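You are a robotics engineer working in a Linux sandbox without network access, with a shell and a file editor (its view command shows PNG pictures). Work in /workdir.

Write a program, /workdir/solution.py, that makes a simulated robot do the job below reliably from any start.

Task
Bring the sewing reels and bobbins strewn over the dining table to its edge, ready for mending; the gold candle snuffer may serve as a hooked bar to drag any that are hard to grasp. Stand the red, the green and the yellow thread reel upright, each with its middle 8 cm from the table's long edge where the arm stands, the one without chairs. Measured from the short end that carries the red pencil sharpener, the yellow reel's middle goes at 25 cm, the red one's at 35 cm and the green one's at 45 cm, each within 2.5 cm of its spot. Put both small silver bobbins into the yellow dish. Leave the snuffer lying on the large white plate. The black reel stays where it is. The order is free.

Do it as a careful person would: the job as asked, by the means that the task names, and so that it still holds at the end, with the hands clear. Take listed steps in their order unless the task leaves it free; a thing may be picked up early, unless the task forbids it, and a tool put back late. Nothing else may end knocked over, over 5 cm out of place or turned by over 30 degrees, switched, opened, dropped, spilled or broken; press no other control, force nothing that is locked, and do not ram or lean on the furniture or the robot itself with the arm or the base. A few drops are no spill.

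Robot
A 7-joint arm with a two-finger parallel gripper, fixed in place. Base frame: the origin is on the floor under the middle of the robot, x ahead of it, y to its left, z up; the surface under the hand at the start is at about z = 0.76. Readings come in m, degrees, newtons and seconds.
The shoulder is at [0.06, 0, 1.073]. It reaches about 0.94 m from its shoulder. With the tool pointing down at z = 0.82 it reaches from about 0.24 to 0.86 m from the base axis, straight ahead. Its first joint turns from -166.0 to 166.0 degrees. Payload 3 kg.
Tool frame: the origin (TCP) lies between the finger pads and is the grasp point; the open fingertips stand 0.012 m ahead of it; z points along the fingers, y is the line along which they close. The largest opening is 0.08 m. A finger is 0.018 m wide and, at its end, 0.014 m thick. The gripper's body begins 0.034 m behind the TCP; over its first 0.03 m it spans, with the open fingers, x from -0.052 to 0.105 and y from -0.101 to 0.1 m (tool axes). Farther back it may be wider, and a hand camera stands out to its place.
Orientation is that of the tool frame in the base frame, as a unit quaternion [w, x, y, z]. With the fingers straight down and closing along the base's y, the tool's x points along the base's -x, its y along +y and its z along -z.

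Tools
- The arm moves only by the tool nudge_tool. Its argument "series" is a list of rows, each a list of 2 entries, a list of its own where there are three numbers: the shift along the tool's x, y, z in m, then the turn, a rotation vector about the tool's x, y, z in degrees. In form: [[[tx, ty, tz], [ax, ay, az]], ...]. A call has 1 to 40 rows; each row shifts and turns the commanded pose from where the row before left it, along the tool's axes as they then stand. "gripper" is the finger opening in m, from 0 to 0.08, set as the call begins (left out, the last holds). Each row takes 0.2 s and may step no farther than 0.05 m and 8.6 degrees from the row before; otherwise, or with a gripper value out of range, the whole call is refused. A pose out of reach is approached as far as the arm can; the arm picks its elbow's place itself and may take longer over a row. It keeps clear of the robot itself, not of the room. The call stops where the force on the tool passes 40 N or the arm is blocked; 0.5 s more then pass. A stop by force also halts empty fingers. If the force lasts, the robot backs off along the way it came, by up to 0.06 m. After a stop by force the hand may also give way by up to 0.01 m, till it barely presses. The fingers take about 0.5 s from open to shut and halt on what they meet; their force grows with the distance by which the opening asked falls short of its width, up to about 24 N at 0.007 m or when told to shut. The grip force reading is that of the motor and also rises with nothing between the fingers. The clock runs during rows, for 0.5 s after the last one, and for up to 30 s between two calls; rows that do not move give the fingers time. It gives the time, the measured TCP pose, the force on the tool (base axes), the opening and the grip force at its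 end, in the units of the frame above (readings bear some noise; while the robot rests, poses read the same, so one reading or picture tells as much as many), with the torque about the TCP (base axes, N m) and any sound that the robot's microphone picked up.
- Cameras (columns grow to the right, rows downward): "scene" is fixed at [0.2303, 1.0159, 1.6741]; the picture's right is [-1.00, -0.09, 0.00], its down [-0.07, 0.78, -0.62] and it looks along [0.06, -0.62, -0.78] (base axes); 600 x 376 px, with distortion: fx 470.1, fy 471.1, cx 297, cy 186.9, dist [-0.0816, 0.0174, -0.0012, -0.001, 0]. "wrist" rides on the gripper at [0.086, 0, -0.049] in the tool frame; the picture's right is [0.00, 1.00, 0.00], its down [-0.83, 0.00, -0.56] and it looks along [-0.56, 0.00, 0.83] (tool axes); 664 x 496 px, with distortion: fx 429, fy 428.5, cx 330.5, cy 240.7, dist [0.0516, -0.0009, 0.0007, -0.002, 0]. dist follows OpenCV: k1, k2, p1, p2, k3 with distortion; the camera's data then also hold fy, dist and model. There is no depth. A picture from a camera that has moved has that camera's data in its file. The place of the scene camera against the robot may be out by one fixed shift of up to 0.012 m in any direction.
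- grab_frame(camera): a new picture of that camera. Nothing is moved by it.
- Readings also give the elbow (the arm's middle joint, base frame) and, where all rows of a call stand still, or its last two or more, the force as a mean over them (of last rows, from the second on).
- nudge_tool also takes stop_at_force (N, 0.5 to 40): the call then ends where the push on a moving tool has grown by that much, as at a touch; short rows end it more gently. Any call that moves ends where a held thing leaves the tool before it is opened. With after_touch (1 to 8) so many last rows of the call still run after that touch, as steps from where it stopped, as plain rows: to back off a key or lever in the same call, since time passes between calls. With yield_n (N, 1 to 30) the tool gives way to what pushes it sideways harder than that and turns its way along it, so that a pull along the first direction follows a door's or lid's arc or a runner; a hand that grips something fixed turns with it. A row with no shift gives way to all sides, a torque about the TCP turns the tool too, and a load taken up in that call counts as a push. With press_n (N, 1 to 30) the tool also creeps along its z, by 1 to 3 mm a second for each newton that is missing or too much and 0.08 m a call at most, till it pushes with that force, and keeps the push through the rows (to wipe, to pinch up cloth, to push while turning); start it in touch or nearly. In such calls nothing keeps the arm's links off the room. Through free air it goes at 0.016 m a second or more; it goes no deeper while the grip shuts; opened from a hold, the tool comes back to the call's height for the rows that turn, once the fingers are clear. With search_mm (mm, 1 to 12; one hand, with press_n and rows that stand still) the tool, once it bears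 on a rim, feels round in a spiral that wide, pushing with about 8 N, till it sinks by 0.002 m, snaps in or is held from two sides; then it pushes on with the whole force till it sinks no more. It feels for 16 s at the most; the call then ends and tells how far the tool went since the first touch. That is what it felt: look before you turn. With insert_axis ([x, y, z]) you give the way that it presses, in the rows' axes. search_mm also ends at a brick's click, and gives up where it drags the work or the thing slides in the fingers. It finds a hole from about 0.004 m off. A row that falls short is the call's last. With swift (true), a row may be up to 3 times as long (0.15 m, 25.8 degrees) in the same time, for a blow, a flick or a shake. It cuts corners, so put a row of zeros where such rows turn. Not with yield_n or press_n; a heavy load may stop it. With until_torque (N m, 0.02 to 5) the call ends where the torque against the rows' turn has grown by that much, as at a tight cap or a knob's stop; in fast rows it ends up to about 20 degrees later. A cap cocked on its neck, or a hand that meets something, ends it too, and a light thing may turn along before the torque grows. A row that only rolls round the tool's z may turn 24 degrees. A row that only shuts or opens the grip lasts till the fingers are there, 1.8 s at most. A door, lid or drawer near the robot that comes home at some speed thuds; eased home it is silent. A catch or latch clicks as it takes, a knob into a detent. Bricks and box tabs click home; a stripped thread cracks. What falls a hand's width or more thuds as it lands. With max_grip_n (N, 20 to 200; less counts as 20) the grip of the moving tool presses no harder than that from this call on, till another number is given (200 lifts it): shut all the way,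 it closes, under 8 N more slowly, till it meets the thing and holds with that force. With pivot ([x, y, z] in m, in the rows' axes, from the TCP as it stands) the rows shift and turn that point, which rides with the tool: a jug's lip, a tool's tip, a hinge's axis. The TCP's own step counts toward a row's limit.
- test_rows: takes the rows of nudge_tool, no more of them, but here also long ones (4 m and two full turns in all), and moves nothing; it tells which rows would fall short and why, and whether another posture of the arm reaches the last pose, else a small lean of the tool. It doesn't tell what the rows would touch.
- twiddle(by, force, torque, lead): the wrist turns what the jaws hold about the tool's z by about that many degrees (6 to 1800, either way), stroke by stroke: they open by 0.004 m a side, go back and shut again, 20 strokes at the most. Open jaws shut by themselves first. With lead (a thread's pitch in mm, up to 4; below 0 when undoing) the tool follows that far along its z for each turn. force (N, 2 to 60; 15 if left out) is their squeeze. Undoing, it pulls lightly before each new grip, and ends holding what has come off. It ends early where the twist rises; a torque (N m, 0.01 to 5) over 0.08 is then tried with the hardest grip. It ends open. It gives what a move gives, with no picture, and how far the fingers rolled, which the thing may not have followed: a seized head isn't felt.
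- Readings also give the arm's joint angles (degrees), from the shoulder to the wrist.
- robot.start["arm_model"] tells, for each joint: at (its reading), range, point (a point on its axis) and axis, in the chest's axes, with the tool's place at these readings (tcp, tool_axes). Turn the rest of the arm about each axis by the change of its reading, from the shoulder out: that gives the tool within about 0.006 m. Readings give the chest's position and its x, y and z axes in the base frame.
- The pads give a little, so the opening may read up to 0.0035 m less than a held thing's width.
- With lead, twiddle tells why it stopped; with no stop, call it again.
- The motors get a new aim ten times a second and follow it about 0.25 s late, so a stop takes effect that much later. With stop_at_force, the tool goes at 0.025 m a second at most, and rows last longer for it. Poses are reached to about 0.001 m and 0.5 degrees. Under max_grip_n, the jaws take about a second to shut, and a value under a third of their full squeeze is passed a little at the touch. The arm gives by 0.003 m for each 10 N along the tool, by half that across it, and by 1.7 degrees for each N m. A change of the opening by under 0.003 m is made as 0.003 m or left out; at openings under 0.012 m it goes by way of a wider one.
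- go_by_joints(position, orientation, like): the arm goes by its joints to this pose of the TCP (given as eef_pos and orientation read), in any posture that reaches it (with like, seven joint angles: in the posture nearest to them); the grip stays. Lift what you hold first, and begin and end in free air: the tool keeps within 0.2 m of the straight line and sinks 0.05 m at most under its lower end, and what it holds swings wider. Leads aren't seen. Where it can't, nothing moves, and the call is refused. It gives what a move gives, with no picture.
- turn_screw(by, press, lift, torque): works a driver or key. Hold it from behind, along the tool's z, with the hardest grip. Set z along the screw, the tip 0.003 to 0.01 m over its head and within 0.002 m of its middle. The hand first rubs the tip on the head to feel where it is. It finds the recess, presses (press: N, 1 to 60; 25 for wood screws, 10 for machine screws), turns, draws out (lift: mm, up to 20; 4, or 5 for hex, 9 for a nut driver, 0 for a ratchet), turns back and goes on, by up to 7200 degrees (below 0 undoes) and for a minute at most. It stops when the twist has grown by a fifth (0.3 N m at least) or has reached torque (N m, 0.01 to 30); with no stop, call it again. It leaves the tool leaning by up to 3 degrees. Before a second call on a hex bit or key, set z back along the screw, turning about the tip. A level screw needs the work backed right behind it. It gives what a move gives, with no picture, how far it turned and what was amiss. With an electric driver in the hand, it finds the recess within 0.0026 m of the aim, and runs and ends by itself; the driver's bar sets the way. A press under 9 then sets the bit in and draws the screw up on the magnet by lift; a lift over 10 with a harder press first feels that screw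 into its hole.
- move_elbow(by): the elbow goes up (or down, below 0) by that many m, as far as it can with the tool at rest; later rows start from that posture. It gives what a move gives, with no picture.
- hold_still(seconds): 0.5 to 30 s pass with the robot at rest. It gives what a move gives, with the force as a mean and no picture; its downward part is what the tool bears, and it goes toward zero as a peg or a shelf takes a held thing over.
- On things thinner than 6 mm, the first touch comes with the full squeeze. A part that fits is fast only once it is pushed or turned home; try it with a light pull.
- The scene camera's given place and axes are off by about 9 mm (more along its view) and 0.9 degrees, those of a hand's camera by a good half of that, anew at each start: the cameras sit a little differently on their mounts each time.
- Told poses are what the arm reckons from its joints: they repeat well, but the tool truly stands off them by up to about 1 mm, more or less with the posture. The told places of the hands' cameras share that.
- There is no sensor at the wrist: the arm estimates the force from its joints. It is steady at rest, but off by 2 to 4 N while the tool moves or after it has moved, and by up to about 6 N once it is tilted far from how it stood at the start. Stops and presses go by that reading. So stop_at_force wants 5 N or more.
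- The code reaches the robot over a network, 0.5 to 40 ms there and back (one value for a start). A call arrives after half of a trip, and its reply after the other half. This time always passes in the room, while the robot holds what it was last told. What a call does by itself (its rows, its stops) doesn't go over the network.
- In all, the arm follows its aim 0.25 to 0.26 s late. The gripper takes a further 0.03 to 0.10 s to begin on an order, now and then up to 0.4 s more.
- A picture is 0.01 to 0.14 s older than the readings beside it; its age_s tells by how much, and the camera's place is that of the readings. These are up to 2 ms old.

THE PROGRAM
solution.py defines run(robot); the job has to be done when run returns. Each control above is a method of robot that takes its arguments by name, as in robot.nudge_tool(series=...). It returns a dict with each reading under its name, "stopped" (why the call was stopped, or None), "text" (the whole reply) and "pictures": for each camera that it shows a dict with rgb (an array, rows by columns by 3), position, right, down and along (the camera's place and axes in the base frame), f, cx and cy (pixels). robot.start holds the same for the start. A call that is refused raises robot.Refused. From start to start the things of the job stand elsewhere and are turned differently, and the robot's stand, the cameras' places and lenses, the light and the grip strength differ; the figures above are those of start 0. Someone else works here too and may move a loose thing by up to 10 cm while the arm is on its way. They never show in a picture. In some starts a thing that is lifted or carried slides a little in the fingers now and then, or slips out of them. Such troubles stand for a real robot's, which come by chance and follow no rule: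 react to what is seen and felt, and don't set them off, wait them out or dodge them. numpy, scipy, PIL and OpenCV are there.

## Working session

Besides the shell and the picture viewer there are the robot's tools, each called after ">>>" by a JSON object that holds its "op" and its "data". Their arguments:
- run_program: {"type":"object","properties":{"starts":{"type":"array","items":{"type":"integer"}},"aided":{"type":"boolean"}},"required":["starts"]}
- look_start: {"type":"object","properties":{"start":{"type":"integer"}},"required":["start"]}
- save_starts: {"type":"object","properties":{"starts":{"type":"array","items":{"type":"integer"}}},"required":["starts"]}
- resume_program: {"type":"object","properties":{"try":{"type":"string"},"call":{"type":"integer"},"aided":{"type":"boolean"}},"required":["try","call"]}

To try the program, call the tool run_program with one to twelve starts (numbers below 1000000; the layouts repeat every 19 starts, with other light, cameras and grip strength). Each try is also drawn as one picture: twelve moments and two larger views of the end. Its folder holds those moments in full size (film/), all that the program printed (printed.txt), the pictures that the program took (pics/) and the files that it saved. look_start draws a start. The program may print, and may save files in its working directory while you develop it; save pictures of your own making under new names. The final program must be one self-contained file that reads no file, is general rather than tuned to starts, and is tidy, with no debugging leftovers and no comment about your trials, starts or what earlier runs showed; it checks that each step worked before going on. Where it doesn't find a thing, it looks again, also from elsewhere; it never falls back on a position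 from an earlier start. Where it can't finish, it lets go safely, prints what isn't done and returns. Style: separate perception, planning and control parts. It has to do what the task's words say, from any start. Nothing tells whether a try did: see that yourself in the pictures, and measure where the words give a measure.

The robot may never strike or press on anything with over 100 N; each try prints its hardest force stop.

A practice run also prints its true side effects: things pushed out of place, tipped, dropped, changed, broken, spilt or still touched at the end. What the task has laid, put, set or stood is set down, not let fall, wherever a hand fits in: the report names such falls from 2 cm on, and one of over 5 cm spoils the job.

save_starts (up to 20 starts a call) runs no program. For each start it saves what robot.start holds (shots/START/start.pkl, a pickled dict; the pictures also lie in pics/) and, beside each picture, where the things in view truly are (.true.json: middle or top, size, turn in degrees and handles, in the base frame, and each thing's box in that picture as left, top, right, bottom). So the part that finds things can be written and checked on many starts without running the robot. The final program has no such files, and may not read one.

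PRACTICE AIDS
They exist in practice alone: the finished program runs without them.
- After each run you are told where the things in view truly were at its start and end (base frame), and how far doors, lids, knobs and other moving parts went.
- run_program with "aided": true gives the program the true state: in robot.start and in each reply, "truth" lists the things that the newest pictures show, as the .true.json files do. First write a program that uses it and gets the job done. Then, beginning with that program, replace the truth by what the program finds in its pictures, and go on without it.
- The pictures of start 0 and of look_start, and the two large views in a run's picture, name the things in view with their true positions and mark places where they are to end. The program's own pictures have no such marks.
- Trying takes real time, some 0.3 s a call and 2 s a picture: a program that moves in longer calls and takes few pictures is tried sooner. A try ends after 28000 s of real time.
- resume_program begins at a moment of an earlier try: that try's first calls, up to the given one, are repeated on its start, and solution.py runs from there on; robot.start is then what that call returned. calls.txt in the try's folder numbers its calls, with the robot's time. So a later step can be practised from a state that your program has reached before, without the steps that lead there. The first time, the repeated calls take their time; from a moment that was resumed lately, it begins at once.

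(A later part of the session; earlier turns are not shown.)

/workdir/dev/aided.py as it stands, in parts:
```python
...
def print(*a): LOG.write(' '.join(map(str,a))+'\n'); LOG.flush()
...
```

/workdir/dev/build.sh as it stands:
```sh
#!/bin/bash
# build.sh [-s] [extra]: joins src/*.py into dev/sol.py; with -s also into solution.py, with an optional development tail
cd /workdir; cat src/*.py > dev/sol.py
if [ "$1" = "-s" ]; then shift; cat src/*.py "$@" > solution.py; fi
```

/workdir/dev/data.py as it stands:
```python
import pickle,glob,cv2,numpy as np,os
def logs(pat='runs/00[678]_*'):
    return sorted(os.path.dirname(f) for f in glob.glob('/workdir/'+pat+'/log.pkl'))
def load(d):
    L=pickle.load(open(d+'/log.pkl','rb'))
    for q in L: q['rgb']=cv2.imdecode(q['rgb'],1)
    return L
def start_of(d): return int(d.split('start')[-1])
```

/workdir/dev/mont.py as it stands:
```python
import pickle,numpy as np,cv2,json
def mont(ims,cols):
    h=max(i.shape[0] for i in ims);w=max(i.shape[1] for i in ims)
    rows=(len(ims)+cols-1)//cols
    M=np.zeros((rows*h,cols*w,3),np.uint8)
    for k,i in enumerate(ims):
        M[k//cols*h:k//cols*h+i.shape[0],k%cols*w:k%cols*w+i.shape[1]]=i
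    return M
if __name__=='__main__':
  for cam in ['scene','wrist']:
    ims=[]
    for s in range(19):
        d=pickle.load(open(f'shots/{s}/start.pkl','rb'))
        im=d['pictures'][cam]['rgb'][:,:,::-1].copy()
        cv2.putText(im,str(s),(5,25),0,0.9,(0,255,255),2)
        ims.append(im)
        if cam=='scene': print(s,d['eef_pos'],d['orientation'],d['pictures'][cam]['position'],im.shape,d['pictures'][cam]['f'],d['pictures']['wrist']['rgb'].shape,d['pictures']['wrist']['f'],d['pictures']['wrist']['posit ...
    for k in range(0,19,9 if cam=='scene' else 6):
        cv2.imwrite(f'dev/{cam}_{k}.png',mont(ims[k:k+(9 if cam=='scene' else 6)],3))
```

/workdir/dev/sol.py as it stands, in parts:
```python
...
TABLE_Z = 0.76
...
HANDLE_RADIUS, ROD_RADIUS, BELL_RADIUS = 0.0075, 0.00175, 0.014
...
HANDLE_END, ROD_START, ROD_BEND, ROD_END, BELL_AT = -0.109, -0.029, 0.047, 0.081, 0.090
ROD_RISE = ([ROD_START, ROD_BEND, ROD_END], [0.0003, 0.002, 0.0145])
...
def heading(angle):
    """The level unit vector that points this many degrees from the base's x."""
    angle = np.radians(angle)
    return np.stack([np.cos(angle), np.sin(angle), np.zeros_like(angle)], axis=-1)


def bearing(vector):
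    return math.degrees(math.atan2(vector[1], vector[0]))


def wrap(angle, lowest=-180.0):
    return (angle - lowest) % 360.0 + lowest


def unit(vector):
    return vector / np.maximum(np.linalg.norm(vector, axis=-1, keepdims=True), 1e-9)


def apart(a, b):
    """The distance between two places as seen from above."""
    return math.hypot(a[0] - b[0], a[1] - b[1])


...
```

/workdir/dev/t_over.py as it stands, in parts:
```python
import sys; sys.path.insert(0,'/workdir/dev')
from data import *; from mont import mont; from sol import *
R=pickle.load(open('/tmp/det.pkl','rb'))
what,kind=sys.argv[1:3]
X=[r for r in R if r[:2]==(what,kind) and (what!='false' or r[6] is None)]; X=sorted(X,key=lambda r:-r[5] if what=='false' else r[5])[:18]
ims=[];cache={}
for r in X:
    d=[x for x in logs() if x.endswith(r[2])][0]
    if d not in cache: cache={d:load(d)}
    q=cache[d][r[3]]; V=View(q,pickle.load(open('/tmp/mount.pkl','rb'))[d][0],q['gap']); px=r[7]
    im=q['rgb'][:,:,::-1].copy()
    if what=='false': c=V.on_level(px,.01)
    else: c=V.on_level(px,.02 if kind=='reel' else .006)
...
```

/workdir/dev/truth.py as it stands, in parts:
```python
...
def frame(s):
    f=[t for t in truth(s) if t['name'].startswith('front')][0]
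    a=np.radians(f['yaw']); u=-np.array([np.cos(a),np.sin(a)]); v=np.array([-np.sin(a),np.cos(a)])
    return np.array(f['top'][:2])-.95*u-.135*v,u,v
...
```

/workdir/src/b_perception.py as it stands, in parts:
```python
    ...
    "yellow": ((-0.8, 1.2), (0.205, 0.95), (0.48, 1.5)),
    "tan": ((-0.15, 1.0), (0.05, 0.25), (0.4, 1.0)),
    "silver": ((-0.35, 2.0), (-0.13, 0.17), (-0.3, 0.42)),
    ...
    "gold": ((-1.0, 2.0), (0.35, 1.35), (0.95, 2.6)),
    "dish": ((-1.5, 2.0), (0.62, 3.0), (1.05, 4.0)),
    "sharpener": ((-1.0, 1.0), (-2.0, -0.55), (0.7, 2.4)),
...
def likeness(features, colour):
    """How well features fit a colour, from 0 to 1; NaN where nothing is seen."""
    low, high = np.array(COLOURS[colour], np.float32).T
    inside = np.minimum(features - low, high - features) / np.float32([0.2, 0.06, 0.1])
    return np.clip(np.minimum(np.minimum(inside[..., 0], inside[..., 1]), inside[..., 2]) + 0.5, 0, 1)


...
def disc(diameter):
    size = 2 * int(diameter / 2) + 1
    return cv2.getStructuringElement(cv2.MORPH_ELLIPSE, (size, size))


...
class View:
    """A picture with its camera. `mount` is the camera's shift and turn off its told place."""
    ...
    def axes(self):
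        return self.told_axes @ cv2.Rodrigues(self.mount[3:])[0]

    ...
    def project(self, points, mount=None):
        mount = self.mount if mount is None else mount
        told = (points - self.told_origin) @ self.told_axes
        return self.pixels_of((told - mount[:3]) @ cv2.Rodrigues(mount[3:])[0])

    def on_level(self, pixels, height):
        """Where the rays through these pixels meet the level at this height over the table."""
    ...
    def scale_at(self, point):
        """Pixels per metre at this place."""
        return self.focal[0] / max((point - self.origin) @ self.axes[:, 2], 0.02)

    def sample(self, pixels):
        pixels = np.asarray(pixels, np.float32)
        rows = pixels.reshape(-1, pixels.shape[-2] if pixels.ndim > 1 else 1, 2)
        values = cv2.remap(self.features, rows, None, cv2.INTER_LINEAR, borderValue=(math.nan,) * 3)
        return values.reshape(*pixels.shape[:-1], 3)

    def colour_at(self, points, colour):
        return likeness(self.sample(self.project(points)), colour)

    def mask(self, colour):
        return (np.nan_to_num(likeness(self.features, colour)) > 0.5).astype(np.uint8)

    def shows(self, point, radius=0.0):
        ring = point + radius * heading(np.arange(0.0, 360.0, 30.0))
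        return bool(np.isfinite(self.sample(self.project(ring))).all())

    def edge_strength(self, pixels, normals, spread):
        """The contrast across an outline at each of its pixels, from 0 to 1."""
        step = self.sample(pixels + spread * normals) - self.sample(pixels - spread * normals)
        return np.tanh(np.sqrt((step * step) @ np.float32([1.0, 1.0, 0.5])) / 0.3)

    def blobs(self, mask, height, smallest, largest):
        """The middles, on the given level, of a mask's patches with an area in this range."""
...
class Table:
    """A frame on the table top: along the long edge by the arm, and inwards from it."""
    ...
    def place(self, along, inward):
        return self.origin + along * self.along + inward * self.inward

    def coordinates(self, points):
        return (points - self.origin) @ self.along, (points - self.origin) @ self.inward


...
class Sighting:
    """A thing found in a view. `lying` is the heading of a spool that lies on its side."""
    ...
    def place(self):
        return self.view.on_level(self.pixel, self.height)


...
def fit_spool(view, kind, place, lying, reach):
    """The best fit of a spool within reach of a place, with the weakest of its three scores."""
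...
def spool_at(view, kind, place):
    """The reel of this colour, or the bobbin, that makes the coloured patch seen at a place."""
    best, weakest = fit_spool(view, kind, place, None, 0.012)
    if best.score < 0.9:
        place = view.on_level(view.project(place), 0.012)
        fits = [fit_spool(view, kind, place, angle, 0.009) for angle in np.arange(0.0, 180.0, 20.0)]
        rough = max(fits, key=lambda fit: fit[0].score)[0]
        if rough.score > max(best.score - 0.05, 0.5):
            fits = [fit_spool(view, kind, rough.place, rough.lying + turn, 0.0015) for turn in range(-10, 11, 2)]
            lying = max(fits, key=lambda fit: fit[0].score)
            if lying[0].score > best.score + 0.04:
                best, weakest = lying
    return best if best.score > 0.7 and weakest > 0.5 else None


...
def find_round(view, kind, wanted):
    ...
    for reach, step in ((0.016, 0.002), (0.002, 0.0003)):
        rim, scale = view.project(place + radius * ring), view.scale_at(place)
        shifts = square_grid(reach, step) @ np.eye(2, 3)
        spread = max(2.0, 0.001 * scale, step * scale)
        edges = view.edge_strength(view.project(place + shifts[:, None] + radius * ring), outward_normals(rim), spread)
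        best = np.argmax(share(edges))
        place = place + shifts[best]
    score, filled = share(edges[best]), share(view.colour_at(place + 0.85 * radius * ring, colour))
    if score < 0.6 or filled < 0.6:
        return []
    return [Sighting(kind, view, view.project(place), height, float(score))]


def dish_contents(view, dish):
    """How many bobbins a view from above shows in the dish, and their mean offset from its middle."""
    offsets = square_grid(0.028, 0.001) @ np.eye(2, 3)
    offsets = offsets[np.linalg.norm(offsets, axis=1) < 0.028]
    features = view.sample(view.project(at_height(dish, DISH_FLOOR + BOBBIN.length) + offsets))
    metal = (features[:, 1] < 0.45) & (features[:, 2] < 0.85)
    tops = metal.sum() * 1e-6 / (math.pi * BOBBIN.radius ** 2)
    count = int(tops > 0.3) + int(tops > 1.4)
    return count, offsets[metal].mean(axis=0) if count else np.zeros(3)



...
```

View /workdir/dev/m.png

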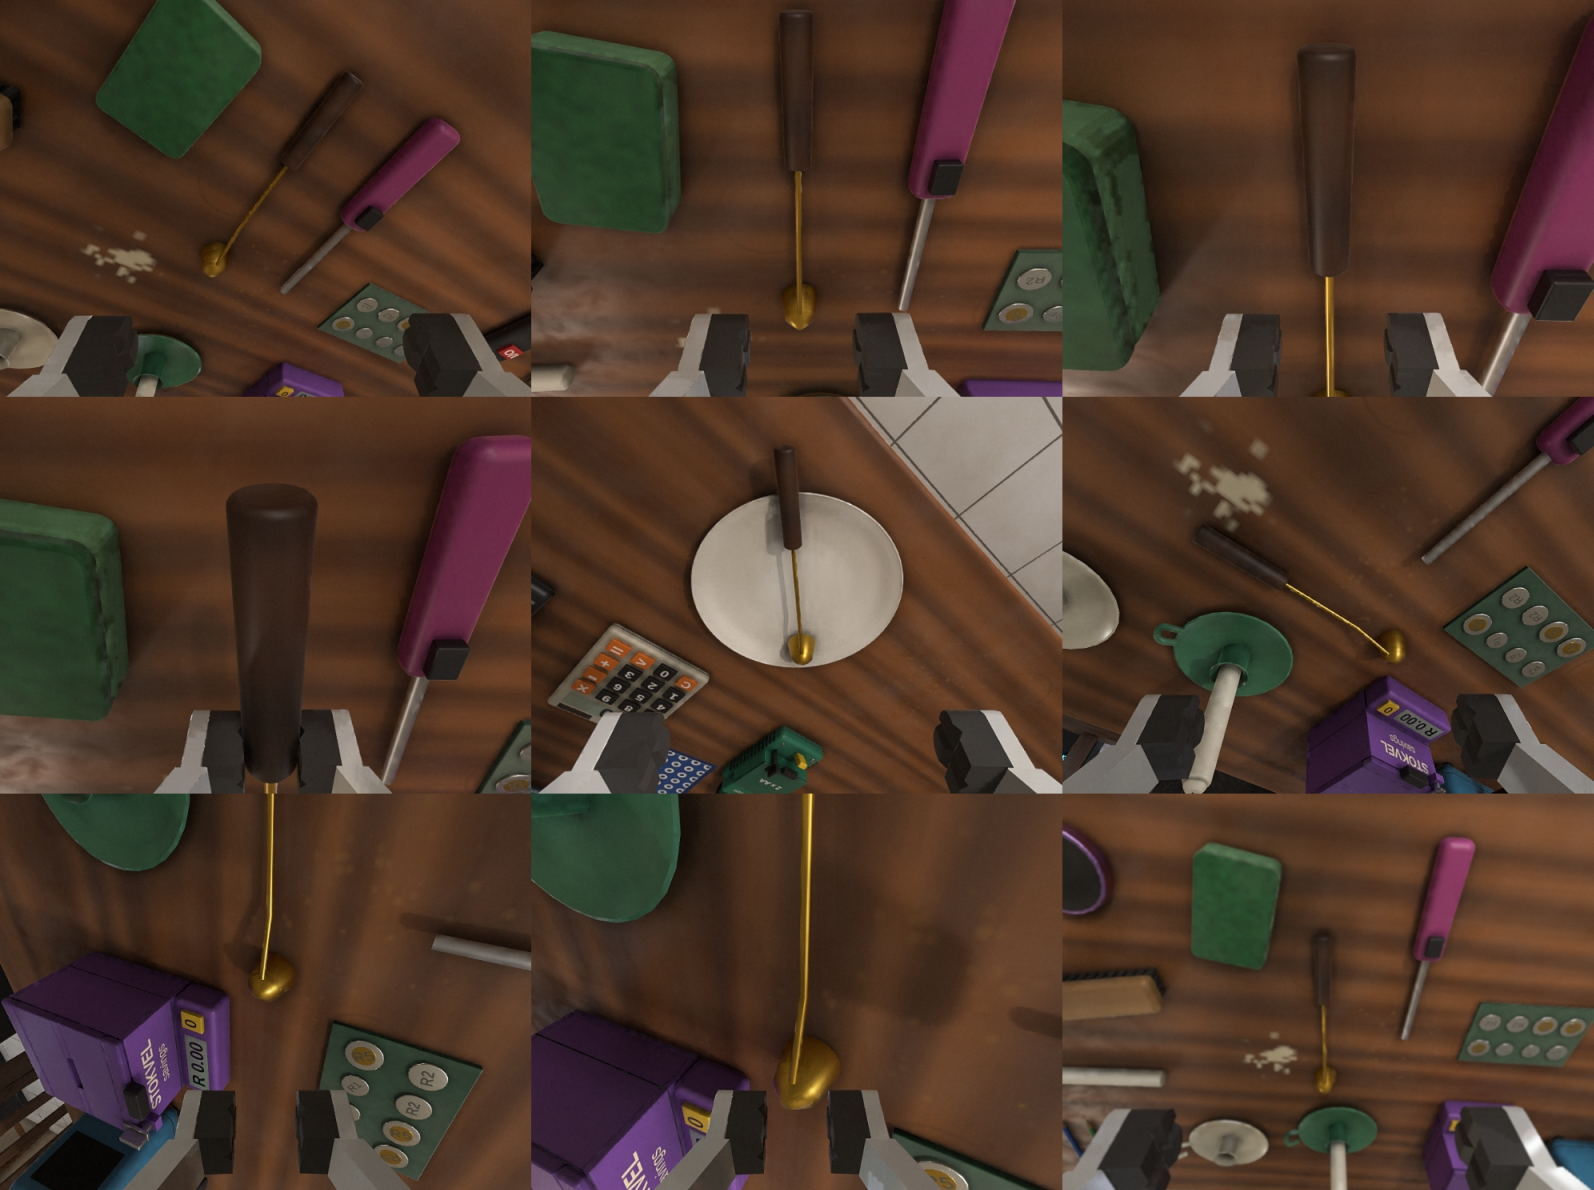

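```bash
cd /workdir && python3 - <<'E'
s=open('src/b_perception.py').read()
s=s.replace('''    "tan": (''','''    "black": ((-1.3, 0.15), (-0.14, 0.16), (-0.3, 0.42)),
    "tan": (''')
s=s.replace('''    "dish": ((''','''    "handle": ((-1.6, -0.15), (-0.2, 0.16), (0.05, 0.85)),
    "dish": ((''')
s=s.replace('''    return best if best.score > 0.7 and weakest > 0.5 else None
''','''    if best.score < (0.82 if kind == "bobbin" else 0.7) or weakest < 0.5:
        return None
    if kind == "bobbin" and fit_spool(view, "black", best.place, None, 0.018)[0].score > best.score - 0.05:
        return None
    return best
''')
s=s.replace("if score < 0.6 or filled < 0.6:","if score < 0.72 or filled < 0.6:")
new='''def snuffer_axis(poses, stations):
    """Points on the snuffer's axis. A pose holds x, y, the heading, the lift and the slope."""
    x, y, angle, lift, slope = np.moveaxis(np.asarray(poses, float)[..., None], -2, 0)
    stations = np.asarray(stations, float)
    height = TABLE_Z + HANDLE_RADIUS + lift + slope * stations + np.interp(stations, *ROD_RISE, left=0.0)
    angle = np.radians(angle)
    return np.stack([x + stations * np.cos(angle), y + stations * np.sin(angle), height], axis=-1)


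def match_snuffer(view, poses):
    """For each pose, how well the view shows a thin gold rod with a dark handle and a gold bell."""
    def section(stations):
        points = snuffer_axis(poses, stations)
        pixels = view.project(points)
        across = unit(pixels[:, -1:] - pixels[:, :1])[..., ::-1] * [1, -1]
        return pixels, across, view.scale_at(points)[..., None]

    def seen_mean(values):
        seen = np.isfinite(values).sum(axis=-1)
        return np.where(seen > 2, np.nan_to_num(values).sum(axis=-1) / np.maximum(seen, 1), 0.5)

    def edges(pixels, across, scale, radius):
        spread = np.maximum(1.3, 0.0012 * scale)
        return sum(seen_mean(view.edge_strength(pixels + side * radius * scale * across, across, spread))
                   for side in (-1, 1)) / 2

    rod, across, scale = section(np.linspace(ROD_START + 0.006, ROD_BEND - 0.002, 14))
    left, middle, right = (view.sample(rod + side * 0.005 * scale * across)[..., 1] for side in (-1, 0, 1))
    ridge = seen_mean(np.tanh(np.maximum(middle - np.maximum(left, right), 0) / 0.25))
    outline = edges(rod, across, scale, ROD_RADIUS)
    handle, across, scale = section(np.linspace(HANDLE_END + 0.004, ROD_START - 0.004, 14))
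    outline += edges(handle, across, scale, HANDLE_RADIUS)
    dark = seen_mean(likeness(view.sample(handle), "handle"))
    beyond = np.linspace(0.001, 0.012, 6)
    ends = seen_mean(view.colour_at(snuffer_axis(poses, ROD_START + beyond), "gold"))
    ends += 1 - seen_mean(view.colour_at(snuffer_axis(poses, ROD_START - beyond), "gold"))
    return 0.4 * ridge + 0.15 * outline + 0.15 * dark + 0.075 * ends


def fit_snuffer(views, pose):
    """The best pose near a given one, and its score. It takes two views to tell lift and slope."""
    steps = [0.002, 0.002, 2.0] + [0.003, 0.04] * (len(views) > 1)
    moves = np.array(list(product(*([0.0, -step, step] for step in steps)))) @ np.eye(len(steps), 5)
    for size in (2.0, 1.0, 0.5, 0.25, 0.12):
        for _ in range(6):
            scores = np.mean([match_snuffer(view, pose + size * moves) for view in views], axis=0)
            best = np.argmax(scores - 0.001 * np.count_nonzero(moves, axis=1))
            pose = pose + size * moves[best]
            if not best:
                break
    return pose, float(scores[best])


def find_snuffer(view, wanted):
    """The snuffer, traced from each patch that may be its bell."""
    gold, found = cv2.morphologyEx(view.mask("gold"), cv2.MORPH_CLOSE, disc(5)), []
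    thickness = 0.007 * view.scale_at(view.on_level(view.principal, 0.0))
    for bell in view.blobs(cv2.morphologyEx(gold, cv2.MORPH_OPEN, disc(thickness)), 0.014, 0.00015, 0.0011):
        if not wanted(bell):
            continue
        angles, offsets = (grid.ravel() for grid in np.meshgrid(np.arange(0, 360.0, 2), np.arange(-6, 7) * 0.003))
        middles = bell - BELL_AT * heading(angles) + offsets[:, None] * heading(angles + 90)
        poses = np.column_stack([middles[:, :2], angles, np.zeros((len(angles), 2))])
        pose, score = fit_snuffer([view], poses[np.argmax(match_snuffer(view, poses))])
        ends = snuffer_axis(pose, [ROD_START - 0.02, 0.0])
        if score > 0.7 and view.shows(ends[0]):
            found.append(Sighting("snuffer", view, view.project(ends[1]), ends[1, 2] - TABLE_Z, score, pose[2]))
    return found


def triangulate_snuffer(sighting, other_view):
    """The snuffer's pose in space, from a sighting and a view from elsewhere."""
    flat = [*sighting.place[:2], sighting.lying, 0.0, 0.0]
    stations = np.array([ROD_START, ROD_BEND])
    points = snuffer_axis(flat, stations)
    rays = (sighting.view.origin - points) / (sighting.view.origin - points)[:, 2:]
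    poses = []
    for lift, slope in product(np.arange(0.0, 0.045, 0.002), np.arange(-0.24, 0.25, 0.04)):
        start, bend = points + rays * (lift + slope * stations)[:, None]
        angle = bearing(bend - start)
        poses.append([*(start - ROD_START * heading(angle))[:2], angle, lift, slope])
    views = [sighting.view, other_view]
    scores = sum(match_snuffer(view, poses) for view in views)
    return fit_snuffer(views, np.array(poses[np.argmax(scores)]))


def dish_contents('''
s=s.replace("def dish_contents(",new)
s=s.replace("return self.focal[0] / max((point - self.origin) @ self.axes[:, 2], 0.02)","return self.focal[0] / np.maximum((point - self.origin) @ self.axes[:, 2], 0.02)")
open('src/b_perception.py','w').write(s)
E
dev/build.sh; cat > dev/t_snuf.py <<'E'
import sys,time; sys.path.insert(0,'/workdir/dev')
from data import *; from truth import frame; from sol import *
np.set_printoptions(suppress=True,precision=2,linewidth=200)
from multiprocessing import Pool
cv2.setNumThreads(1)
MO=pickle.load(open('/tmp/mount.pkl','rb'))
def one(d):
    L=load(d); c0,u,v=frame(start_of(d)); T=Table(np.array([*c0,.76]),np.array([*u,0]),np.array([*v,0])); out=[]; prev=None
    for i,q in enumerate(L):
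        if q['tag'] not in('survey','final','after loss') and 'snuffer' not in q['tag'] or q['tag'].split()[0] in('held','down','at'): continue
        V=View(q,MO[d][0],q['gap']); t0=time.time()
        def wanted(p):
            a,b=T.coordinates(p); return (a>0)&(b>0)&(b<.9)&(np.linalg.norm(p-V.origin,axis=-1)<.65)
        S=find_snuffer(V,wanted); dt=time.time()-t0
        t=[t for t in q['truth'] if t['name']=='candle snuffer']
        def err(p,a):
            e=np.array(p[:2])-t[0]['centre'][:2]; return np.array([1000*e@heading(t[0]['yaw'])[:2],1000*e@heading(t[0]['yaw']+90)[:2],wrap(a-t[0]['yaw'])])
        hit=False
        for s in S:
            if t and apart(s.place,t[0]['centre'])<.04: out.append(('hit',q['tag'],d[-7:],i,s.score,err(s.place,s.lying),dt)); hit=s
            else: out.append(('false',q['tag'],d[-7:],i,s.score,s.pixel))
        if t:
            p=np.array([*t[0]['centre'][:2],t[0]['yaw'],0,0])
            if not hit and all(V.shows(x,.01) and wanted(x) for x in snuffer_axis(p,[-.06,.1])): out.append(('miss',q['tag'],d[-7:],i,fit_snuffer([V],p)[1]))
            if q['tag'] in('hover snuffer','near snuffer'):
                f,sc=fit_snuffer([V],p); out.append(('check',q['tag'],d[-7:],i,sc,err(f,f[2])))
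                f,sc=fit_snuffer([V],p+[*(.03*heading(p[2]+90)[:2]),0,0,0]); out.append(('off',q['tag'],d[-7:],i,sc,err(f,f[2])))
            if hit and (q['tag']=='snuffer view'==L[i-1]['tag'] or q['tag']=='final' and prev is not None):
                f,sc=triangulate_snuffer(hit,prev); out.append(('tri',q['tag'],d[-7:],i,sc,np.array([*err(f,f[2]),1000*f[3],100*f[4]])))
        prev=V
    return out
R=sum(Pool(2).map(one,logs()),[])
import collections
G=collections.defaultdict(list)
for r in R: G[r[:2]].append(r)
for k,v in sorted(G.items()):
    if k[0] in('miss','false'): print(k,len(v),[(r[2],r[3],round(r[4],2)) for r in v[:10]])
    else: print(k,len(v),'score',np.percentile([r[4] for r in v],[0,50,100]),'err',np.percentile([r[5] for r in v],[0,50,100],axis=0).T.round(1).tolist())
print(np.percentile([r[6] for r in R if r[0]=='hit'],[50,100]))
E
time python3 dev/t_snuf.py
```

```text
('check', 'hover snuffer') 19 score [0.77 0.94 0.95] err [[-7.7, 0.0, 8.6], [-1.0, 0.5, 2.0], [-3.0, -0.5, 2.0]]
('check', 'near snuffer') 19 score [0.74 0.93 0.97] err [[-4.7, 4.2, 12.4], [-1.1, 0.4, 1.7], [-1.5, 0.0, 3.0]]
('hit', 'after loss') 1 score [0.88 0.88 0.88] err [[5.6, 5.6, 5.6], [-0.2, -0.2, -0.2], [0.8, 0.8, 0.8]]
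('hit', 'final') 3 score [0.83 0.94 0.95] err [[1.1, 11.8, 14.2], [-7.3, 5.3, 5.9], [-1.5, -0.5, 1.7]]
('hit', 'hover snuffer') 12 score [0.85 0.94 0.95] err [[-2.9, 4.2, 18.6], [-0.8, 0.5, 1.4], [-2.5, -0.8, 1.2]]
('hit', 'near snuffer') 7 score [0.77 0.9  0.93] err [[-6.0, 9.4, 17.1], [-0.7, 0.3, 1.0], [-1.2, 0.0, 1.0]]
('hit', 'placed snuffer') 18 score [0.77 0.9  0.97] err [[-19.1, 3.7, 14.9], [-13.9, -0.4, 13.8], [-3.5, 0.1, 2.0]]
('hit', 'snuffer view') 38 score [0.89 0.92 0.95] err [[-2.6, 0.8, 5.5], [-1.7, 0.2, 2.5], [-3.0, 0.0, 2.5]]
('hit', 'survey') 39 score [0.7  0.88 0.93] err [[-3.1, 1.2, 13.0], [-2.0, 0.2, 2.1], [-2.0, 0.0, 2.0]]
('off', 'hover snuffer') 19 score [0.29 0.93 0.95] err [[-11.8, 3.0, 10.9], [-1.0, 0.7, 36.0], [-10.7, 0.2, 4.0]]
('off', 'near snuffer') 19 score [0.26 0.55 0.95] err [[-13.6, 0.2, 15.6], [-0.9, 21.8, 48.2], [-8.5, 4.8, 20.0]]
('tri', 'final') 3 score [0.83 0.93 0.96] err [[1.2, 3.3, 20.5], [-0.1, 0.2, 0.8], [-0.8, 0.2, 0.6], [18.0, 18.0, 18.8], [-10.0, -5.5, -4.0]]
('tri', 'snuffer view') 19 score [0.83 0.92 0.93] err [[-1.9, 0.7, 17.7], [-1.7, 0.0, 4.4], [-2.5, 0.5, 9.9], [-1.5, 0.0, 8.4], [-8.0, 0.0, 24.0]]
[0.09 0.18]
real	0m22.671s
user	0m39.209s
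sys	0m3.075s
```

```bash
cd /workdir && python3 - <<'E'
s=open('src/b_perception.py').read()
a=s.index("    beyond = np.linspace(0.001, 0.012, 6)"); b=s.index("def find_snuffer(")
s=s[:a]+'''    beyond, ends = np.linspace(0.002, 0.018, 6), 0.0
    for station, colour in ((ROD_START, "gold"), (HANDLE_END, "handle")):
        inside, outside = (view.colour_at(snuffer_axis(poses, station + side * beyond), colour) for side in (1, -1))
        ends += (1 + seen_mean(inside) - seen_mean(outside)) / 4
    return 0.3 * ridge + 0.2 * outline + 0.1 * dark + 0.2 * ends


def fit_snuffer(views, pose):
    """The best pose near a given one, and its score. It takes two views to tell lift and slope."""
    steps = [0.004, 0.001, 1.0] + [0.002, 0.02] * (len(views) > 1)
    moves = np.array(list(product(*([0.0, -step, step] for step in steps)))) @ np.eye(len(steps), 5)
    for size in (3.0, 1.5, 0.7, 0.3):
        for _ in range(6):
            poses = pose + size * moves
            poses[:, :2] = pose[:2] + size * moves[:, :2] @ heading(pose[2] + np.array([0, 90]))[:, :2]
            scores = np.mean([match_snuffer(view, poses) for view in views], axis=0)
            best = np.argmax(scores - 0.0003 * np.count_nonzero(moves, axis=1))
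            pose = poses[best]
            if not best:
                break
    return pose, float(scores[best])


'''+s[b:]
s=s.replace('''    scores = sum(match_snuffer(view, poses) for view in views)
''','''    scores = sum(match_snuffer(view, poses) for view in views) - np.abs(poses) @ [0, 0, 0, 2.0, 0.3]
''')
open('src/b_perception.py','w').write(s)
s=open('dev/t_snuf.py').read()
s+='''
from mont import mont
ims=[]
for r in sorted([r for r in R if r[0]=='hit' and r[1] in('snuffer view','survey')],key=lambda r:-abs(r[5][2]))[:4]:
    d=[x for x in logs() if x.endswith(r[2])][0]; q=load(d)[r[3]]; V=View(q,MO[d][0],q['gap']); s=find_snuffer(V,lambda p:True)[0]; p=[*s.place[:2],s.lying,0,0]
    t=[t for t in q['truth'] if t['name']=='candle snuffer'][0]; im=np.clip(cv2.resize(q['rgb'][:,:,::-1],None,fx=2,fy=2)*1.6,0,255).astype(np.uint8)
    for pp,col in((p,(255,255,255)),([*t['centre'][:2],t['yaw'],0,0],(255,0,0))):
        for x in V.project(snuffer_axis(pp,[HANDLE_END,-.07,ROD_START,0,ROD_BEND,ROD_END])): cv2.circle(im,tuple((2*x+.5).round().astype(int)),2,col,-1)
    ims.append(cv2.getRectSubPix(im,(560,560),tuple(2*s.pixel))); print(r,t)
cv2.imwrite('dev/m.png',mont(ims,2))
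'''
open('dev/t_snuf.py','w').write(s)
E
dev/build.sh; python3 dev/t_snuf.py
```

```text
('check', 'hover snuffer') 19 score [0.77 0.89 0.93] err [[-7.6, 1.6, 18.0], [-0.6, 0.5, 1.8], [-2.3, -1.1, 0.8]]
('check', 'near snuffer') 19 score [0.77 0.87 0.92] err [[-8.8, 6.0, 22.8], [-1.1, 0.4, 3.1], [-3.4, 0.0, 0.8]]
('hit', 'after loss') 1 score [0.81 0.81 0.81] err [[0.7, 0.7, 0.7], [0.4, 0.4, 0.4], [-0.9, -0.9, -0.9]]
('hit', 'final') 3 score [0.85 0.91 0.94] err [[-21.4, 7.0, 11.4], [-6.5, 5.6, 5.8], [-1.3, -0.5, 0.0]]
('hit', 'hover snuffer') 12 score [0.81 0.89 0.92] err [[-7.8, 2.3, 26.5], [-1.0, 0.4, 1.4], [-1.3, -0.6, 3.3]]
('hit', 'near snuffer') 7 score [0.83 0.85 0.88] err [[-3.1, 9.8, 12.0], [-0.8, 0.4, 0.7], [-1.3, -0.2, 0.7]]
('hit', 'placed snuffer') 18 score [0.78 0.91 0.95] err [[-23.3, -12.0, 13.9], [-13.4, -0.5, 13.9], [-4.0, 0.0, 2.7]]
('hit', 'snuffer view') 38 score [0.83 0.88 0.92] err [[-6.1, -2.0, 3.7], [-1.8, 0.0, 2.7], [-2.9, 0.4, 2.8]]
('hit', 'survey') 39 score [0.72 0.83 0.9 ] err [[-6.5, -0.7, 7.9], [-2.1, 0.3, 2.3], [-2.0, -0.3, 2.0]]
('off', 'hover snuffer') 19 score [0.19 0.38 0.93] err [[-59.8, -5.8, 24.0], [-0.8, 14.4, 39.3], [-12.5, 0.6, 12.3]]
('off', 'near snuffer') 19 score [0.29 0.47 0.59] err [[-41.9, 0.0, 36.9], [14.4, 25.5, 37.0], [-9.2, 5.3, 18.0]]
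('tri', 'final') 3 score [0.9  0.92 0.96] err [[-0.1, 3.2, 4.4], [-0.2, 0.6, 1.2], [-0.5, -0.4, 0.1], [15.6, 17.2, 18.4], [-9.8, -2.6, -1.4]]
('tri', 'snuffer view') 19 score [0.84 0.88 0.91] err [[-5.2, 0.2, 2.9], [-1.7, 0.0, 2.1], [-1.5, -0.1, 2.4], [-3.8, 0.0, 4.4], [-8.8, -1.0, 3.6]]
[0.09 0.22]
('hit', 'snuffer view', '_start9', 43, 0.8998102377213183, array([-1.03,  1.76, -2.9 ]), 0.060991525650024414) {'name': 'candle snuffer', 'centre': [0.525, 0.749, 0.774], 'size': [0.22, 0.03, 0.029], 'yaw': 7.0, 'tilt': 0, 'foot_top_z': [0.759, 0.789]}
('hit', 'snuffer view', '_start6', 44, 0.8672567546367645, array([ 0.93, -1.05,  2.8 ]), 0.09094119071960449) {'name': 'candle snuffer', 'centre': [0.596, 0.549, 0.774], 'size': [0.22, 0.03, 0.029], 'yaw': -142.0, 'tilt': 0, 'foot_top_z': [0.759, 0.789]}
('hit', 'snuffer view', '_start8', 44, 0.8769455299490975, array([ 0.4 , -0.26,  2.8 ]), 0.07424783706665039) {'name': 'candle snuffer', 'centre': [0.591, 0.599, 0.774], 'size': [0.22, 0.03, 0.029], 'yaw': -134.0, 'tilt': 0, 'foot_top_z': [0.759, 0.789]}
('hit', 'snuffer view', '_start0', 43, 0.849375117392767, array([-0.3 ,  2.65, -2.7 ]), 0.09648633003234863) {'name': 'candle snuffer', 'centre': [0.56, 0.588, 0.774], 'size': [0.22, 0.03, 0.029], 'yaw': -138.0, 'tilt': 0, 'foot_top_z': [0.759, 0.789]}
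```

View /workdir/dev/m.png

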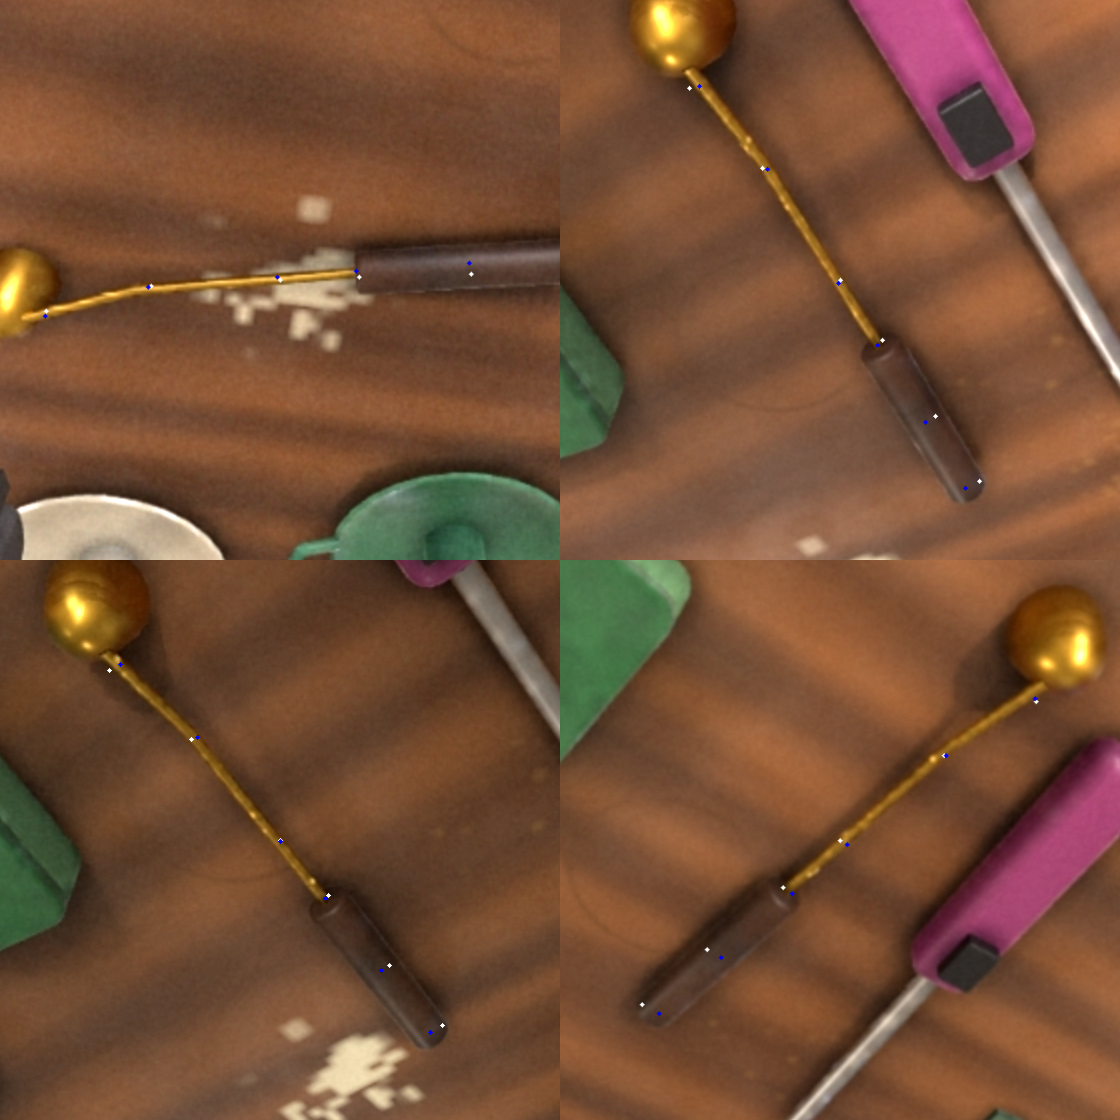

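```bash
cd /workdir && python3 - <<'E'
s=open('src/b_perception.py').read()
a=s.index("def match_snuffer("); b=s.index("def fit_snuffer(")
s=s[:a]+'''def match_snuffer(view, poses):
    """For each pose, how well the view shows a thin gold rod that runs into a dark handle."""
    def seen_mean(values):
        seen = np.isfinite(values).sum(axis=-1)
        return np.where(seen > 2, np.nan_to_num(values).sum(axis=-1) / np.maximum(seen, 1), 0.5)

    def bar(first, last, offsets, tint):
        """How far a stretch stands out by its tint on both sides, for pairs of offsets in and beside it."""
        points = snuffer_axis(poses, np.linspace(first, last, 12))
        pixels = view.project(points)
        across = unit(pixels[:, -1:] - pixels[:, :1])[..., ::-1] * [1, -1] * view.scale_at(points)[..., None]
        contrasts = [np.tanh((view.sample(pixels + side * inside * across)
                              - view.sample(pixels + side * beside * across)) @ np.float32(tint))
                     for side in (-1, 1) for inside, beside in offsets]
        return seen_mean(np.concatenate(contrasts, axis=-1))

    def start_of(station, colour):
        beyond = np.linspace(0.002, 0.018, 6)
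        inside, outside = (view.colour_at(snuffer_axis(poses, station + side * beyond), colour) for side in (1, -1))
        return (1 + seen_mean(inside) - seen_mean(outside)) / 2

    rod = bar(ROD_START + 0.006, ROD_BEND - 0.004, [(0.0, 0.006), (0.0008, 0.003)], [0, 4, 0])
    handle = bar(HANDLE_END + 0.004, ROD_START - 0.004, [(0.003, 0.012), (0.0057, 0.0093)], [-3, 0, -2])
    return 0.45 * rod + 0.3 * handle + 0.15 * start_of(ROD_START, "gold") + 0.1 * start_of(HANDLE_END, "handle")


'''+s[b:]
s=s.replace("if score > 0.7 and view.shows(ends[0])","if score > 0.6 and view.shows(ends[0])")
open('src/b_perception.py','w').write(s)
E
dev/build.sh; python3 dev/t_snuf.py | grep -v "^('hit', '[a-z ]*', '"
```

```text
('check', 'hover snuffer') 19 score [0.7  0.79 0.86] err [[-38.8, 1.2, 12.0], [-0.5, 0.3, 4.4], [-4.9, 0.0, 1.5]]
('check', 'near snuffer') 19 score [0.64 0.76 0.86] err [[-4.8, 6.0, 22.0], [-1.1, 0.4, 1.8], [-2.7, 0.0, 1.0]]
('false', 'survey') 1 [('_start0', 2, 0.65)]
('hit', 'after loss') 1 score [0.73 0.73 0.73] err [[4.7, 4.7, 4.7], [0.0, 0.0, 0.0], [1.0, 1.0, 1.0]]
('hit', 'final') 3 score [0.82 0.86 0.87] err [[-21.4, 10.5, 12.5], [-6.8, 5.1, 5.9], [-0.8, -0.4, 0.8]]
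('hit', 'hover snuffer') 12 score [0.7  0.79 0.84] err [[-5.0, 1.5, 11.4], [-0.5, -0.0, 1.2], [-1.9, 0.5, 1.1]]
('hit', 'near snuffer') 5 score [0.75 0.79 0.8 ] err [[-4.7, 6.8, 14.9], [-0.8, -0.2, 0.5], [0.0, 0.3, 1.0]]
('hit', 'placed snuffer') 18 score [0.7  0.85 0.89] err [[-20.7, -7.3, 13.0], [-13.3, -0.5, 12.8], [-1.3, 0.0, 1.5]]
('hit', 'snuffer view') 38 score [0.65 0.83 0.9 ] err [[-5.0, 0.4, 3.1], [-1.6, 0.2, 2.3], [-2.6, -0.7, 2.7]]
('hit', 'survey') 39 score [0.62 0.75 0.86] err [[-7.1, 0.7, 8.3], [-2.4, 0.2, 3.4], [-7.9, -0.2, 2.7]]
('miss', 'near snuffer') 1 [('start17', 46, 0.68)]
('off', 'hover snuffer') 19 score [0.13 0.2  0.44] err [[-59.8, 6.2, 65.7], [24.8, 33.2, 37.8], [-13.5, -3.8, 7.5]]
('off', 'near snuffer') 19 score [0.14 0.38 0.56] err [[-48.1, 5.6, 48.3], [18.7, 30.9, 39.2], [-11.6, 0.0, 13.1]]
('tri', 'final') 3 score [0.88 0.89 0.92] err [[-0.7, -0.2, 1.0], [-0.3, -0.2, 0.8], [-0.8, -0.2, 0.3], [18.0, 18.0, 18.8], [-6.4, -4.6, 0.0]]
('tri', 'snuffer view') 19 score [0.73 0.81 0.87] err [[-4.7, 0.2, 6.2], [-1.5, 0.2, 7.1], [-1.6, 0.2, 3.3], [-3.6, -0.8, 9.4], [-5.2, 5.4, 11.2]]
[0.08 0.18]
```

```bash
cd /workdir && cat > dev/t_prof.py <<'E'
import sys,time; sys.path.insert(0,'/workdir/dev')
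from data import *; from sol import *; from mont import mont
MO=pickle.load(open('/tmp/mount.pkl','rb')); ims=[]
for d in logs()[1::3]:
    L=load(d)
    for q in [q for q in L if q['tag']=='snuffer view'][:2]:
        V=View(q,MO[d][1],q['gap']); t=[t for t in q['truth'] if t['name']=='candle snuffer'][0]; p=np.array([*t['centre'][:2],t['yaw'],0,0])
        P=snuffer_axis(p,np.arange(-.125,.11,.0005)); px=V.project(P); ac=unit(px[-1]-px[0])[::-1]*[1,-1]
        G=px[None]+np.arange(-.018,.0181,.0005)[:,None,None]*ac*V.scale_at(P)[None,:,None]
        F=np.nan_to_num(V.sample(G)); row=[np.clip(x,0,255).astype(np.uint8) for x in(128+120*F[...,0],60+180*F[...,1],160*F[...,2])]
        for r in row: r[[21,51],30:192:8]=255; r[36,192::8]=0; r[:8,[32,192,344]]=255
        ims.append(np.hstack(row))
cv2.imwrite('dev/m.png',np.vstack(ims))
E
python3 dev/t_prof.py
```

```text
(no output)
```

View /workdir/dev/m.png

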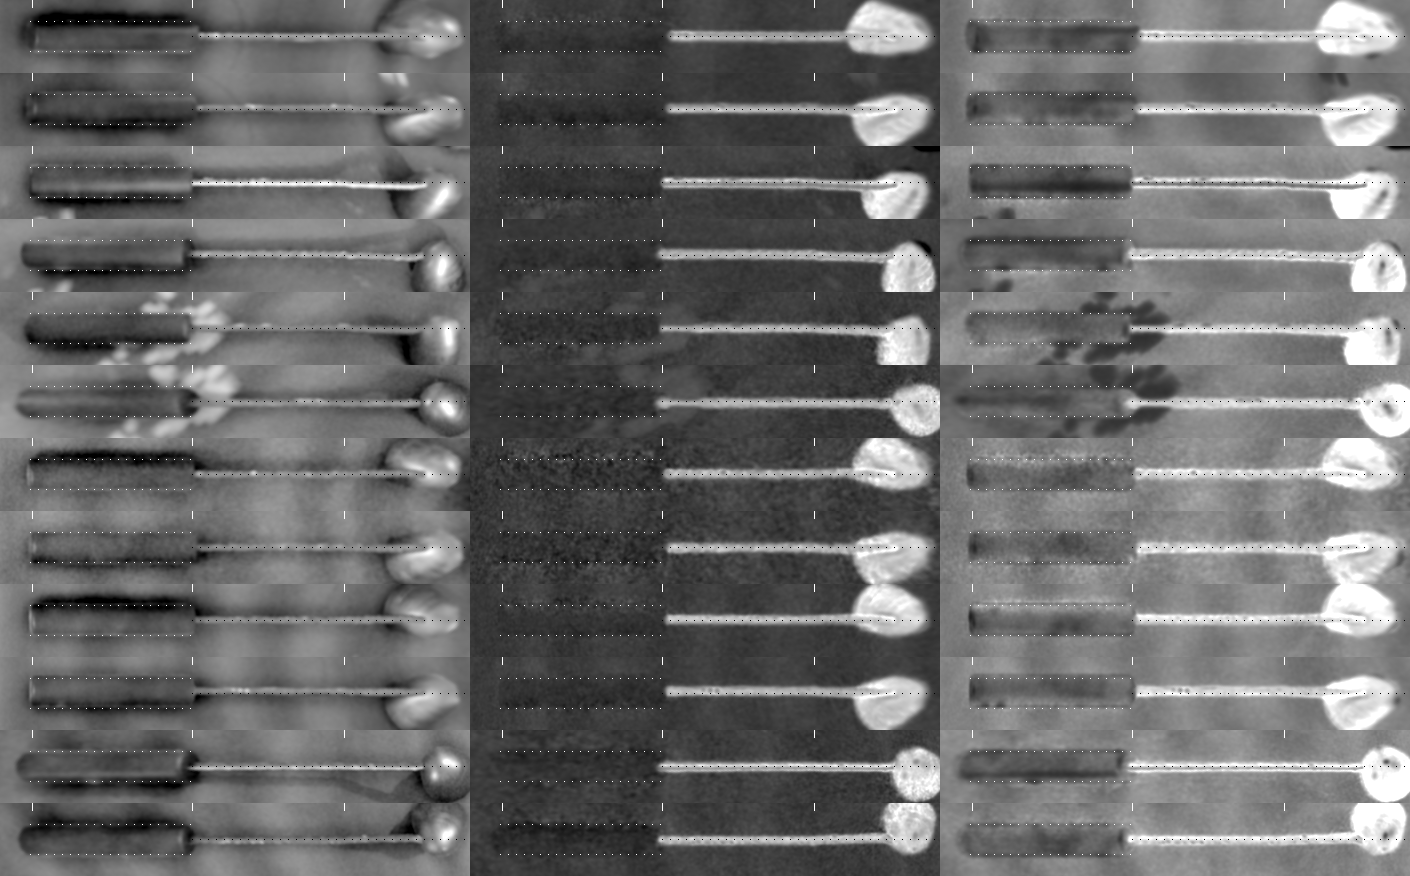

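```bash
cd /workdir && python3 - <<'E'
s=open('src/b_perception.py').read()
a=s.index("    def bar(first"); b=s.index("def fit_snuffer(")
s=s[:a]+'''    def contrasts(first, last, offsets):
        """The features in a stretch less those beside it, on both sides, for pairs of offsets."""
        points = snuffer_axis(poses, np.linspace(first, last, 12))
        pixels = view.project(points)
        across = unit(pixels[:, -1:] - pixels[:, :1])[..., ::-1] * [1, -1] * view.scale_at(points)[..., None]
        return np.hstack([view.sample(pixels + side * inside * across) - view.sample(pixels + side * beside * across)
                          for side in (-1, 1) for inside, beside in offsets])

    def start_of(station, colour):
        beyond = np.linspace(0.002, 0.018, 6)
        inside, outside = (view.colour_at(snuffer_axis(poses, station + side * beyond), colour) for side in (1, -1))
        return (1 + seen_mean(inside) - seen_mean(outside)) / 2

    greener = contrasts(ROD_START + 0.006, ROD_BEND - 0.004, [(0.0, 0.006), (0.0008, 0.003)])[..., 1]
    warmer = contrasts(HANDLE_END + 0.004, ROD_START - 0.004, [(0.003, 0.012), (0.0057, 0.0093)])[..., 2]
    return (0.6 * seen_mean(np.tanh(2.5 * greener)) + 0.15 * np.abs(seen_mean(np.tanh(5 * warmer)))
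            + 0.17 * start_of(ROD_START, "gold") + 0.08 * start_of(HANDLE_END, "handle"))


'''+s[b:]
s=s.replace("if score > 0.6 and view.shows(ends[0])","if score > 0.55 and view.shows(ends[0])")
open('src/b_perception.py','w').write(s)
E
dev/build.sh; python3 dev/t_snuf.py | grep -v "^('hit', '[a-z ]*', '"
```

```text
('check', 'hover snuffer') 19 score [0.76 0.87 0.93] err [[-45.3, 0.1, 7.6], [-0.4, 0.3, 1.9], [-1.5, 0.0, 0.7]]
('check', 'near snuffer') 19 score [0.59 0.86 0.93] err [[-6.0, 4.0, 13.2], [-0.7, 0.4, 1.9], [-1.8, 0.0, 1.0]]
('false', 'near snuffer') 2 [('_start5', 46, 0.57), ('start17', 46, 0.6)]
('hit', 'after loss') 1 score [0.74 0.74 0.74] err [[3.5, 3.5, 3.5], [0.3, 0.3, 0.3], [-0.2, -0.2, -0.2]]
('hit', 'final') 3 score [0.75 0.81 0.84] err [[-21.4, 10.5, 14.1], [-6.8, 5.1, 5.9], [-1.0, -0.7, 0.8]]
('hit', 'hover snuffer') 12 score [0.76 0.86 0.9 ] err [[-5.0, 1.8, 7.4], [-0.4, 0.2, 1.1], [-1.4, -0.2, 0.3]]
('hit', 'near snuffer') 4 score [0.81 0.83 0.86] err [[-4.7, 5.9, 10.2], [-0.2, -0.1, 0.5], [-0.6, -0.2, 0.2]]
('hit', 'placed snuffer') 18 score [0.58 0.78 0.84] err [[-19.9, 11.3, 26.8], [-13.4, -0.3, 12.8], [-1.4, -0.2, 1.6]]
('hit', 'snuffer view') 38 score [0.78 0.86 0.9 ] err [[-6.1, -1.0, 3.8], [-0.9, 0.2, 1.9], [-1.8, -0.0, 1.6]]
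('hit', 'survey') 38 score [0.55 0.69 0.83] err [[-4.9, -0.0, 17.5], [-3.4, 0.1, 2.9], [-2.3, -0.2, 2.3]]
('miss', 'near snuffer') 1 [('start17', 46, 0.76)]
('off', 'hover snuffer') 19 score [0.15 0.19 0.26] err [[-45.9, -0.0, 24.0], [15.3, 28.0, 39.6], [-7.8, 0.1, 9.3]]
('off', 'near snuffer') 19 score [0.15 0.5  0.56] err [[-48.1, 11.8, 27.1], [11.5, 29.2, 39.7], [-5.3, 3.0, 13.1]]
('tri', 'final') 3 score [0.73 0.79 0.84] err [[-0.7, 4.9, 6.3], [0.0, 0.7, 0.8], [-1.4, -0.2, 0.1], [16.0, 16.6, 18.0], [-6.0, -4.8, 4.4]]
('tri', 'snuffer view') 19 score [0.79 0.87 0.89] err [[-3.4, -0.2, 3.6], [-1.7, 0.4, 4.0], [-1.4, -0.1, 0.8], [-3.0, 0.6, 6.6], [-4.6, -1.8, 0.0]]
[0.08 0.18]
```

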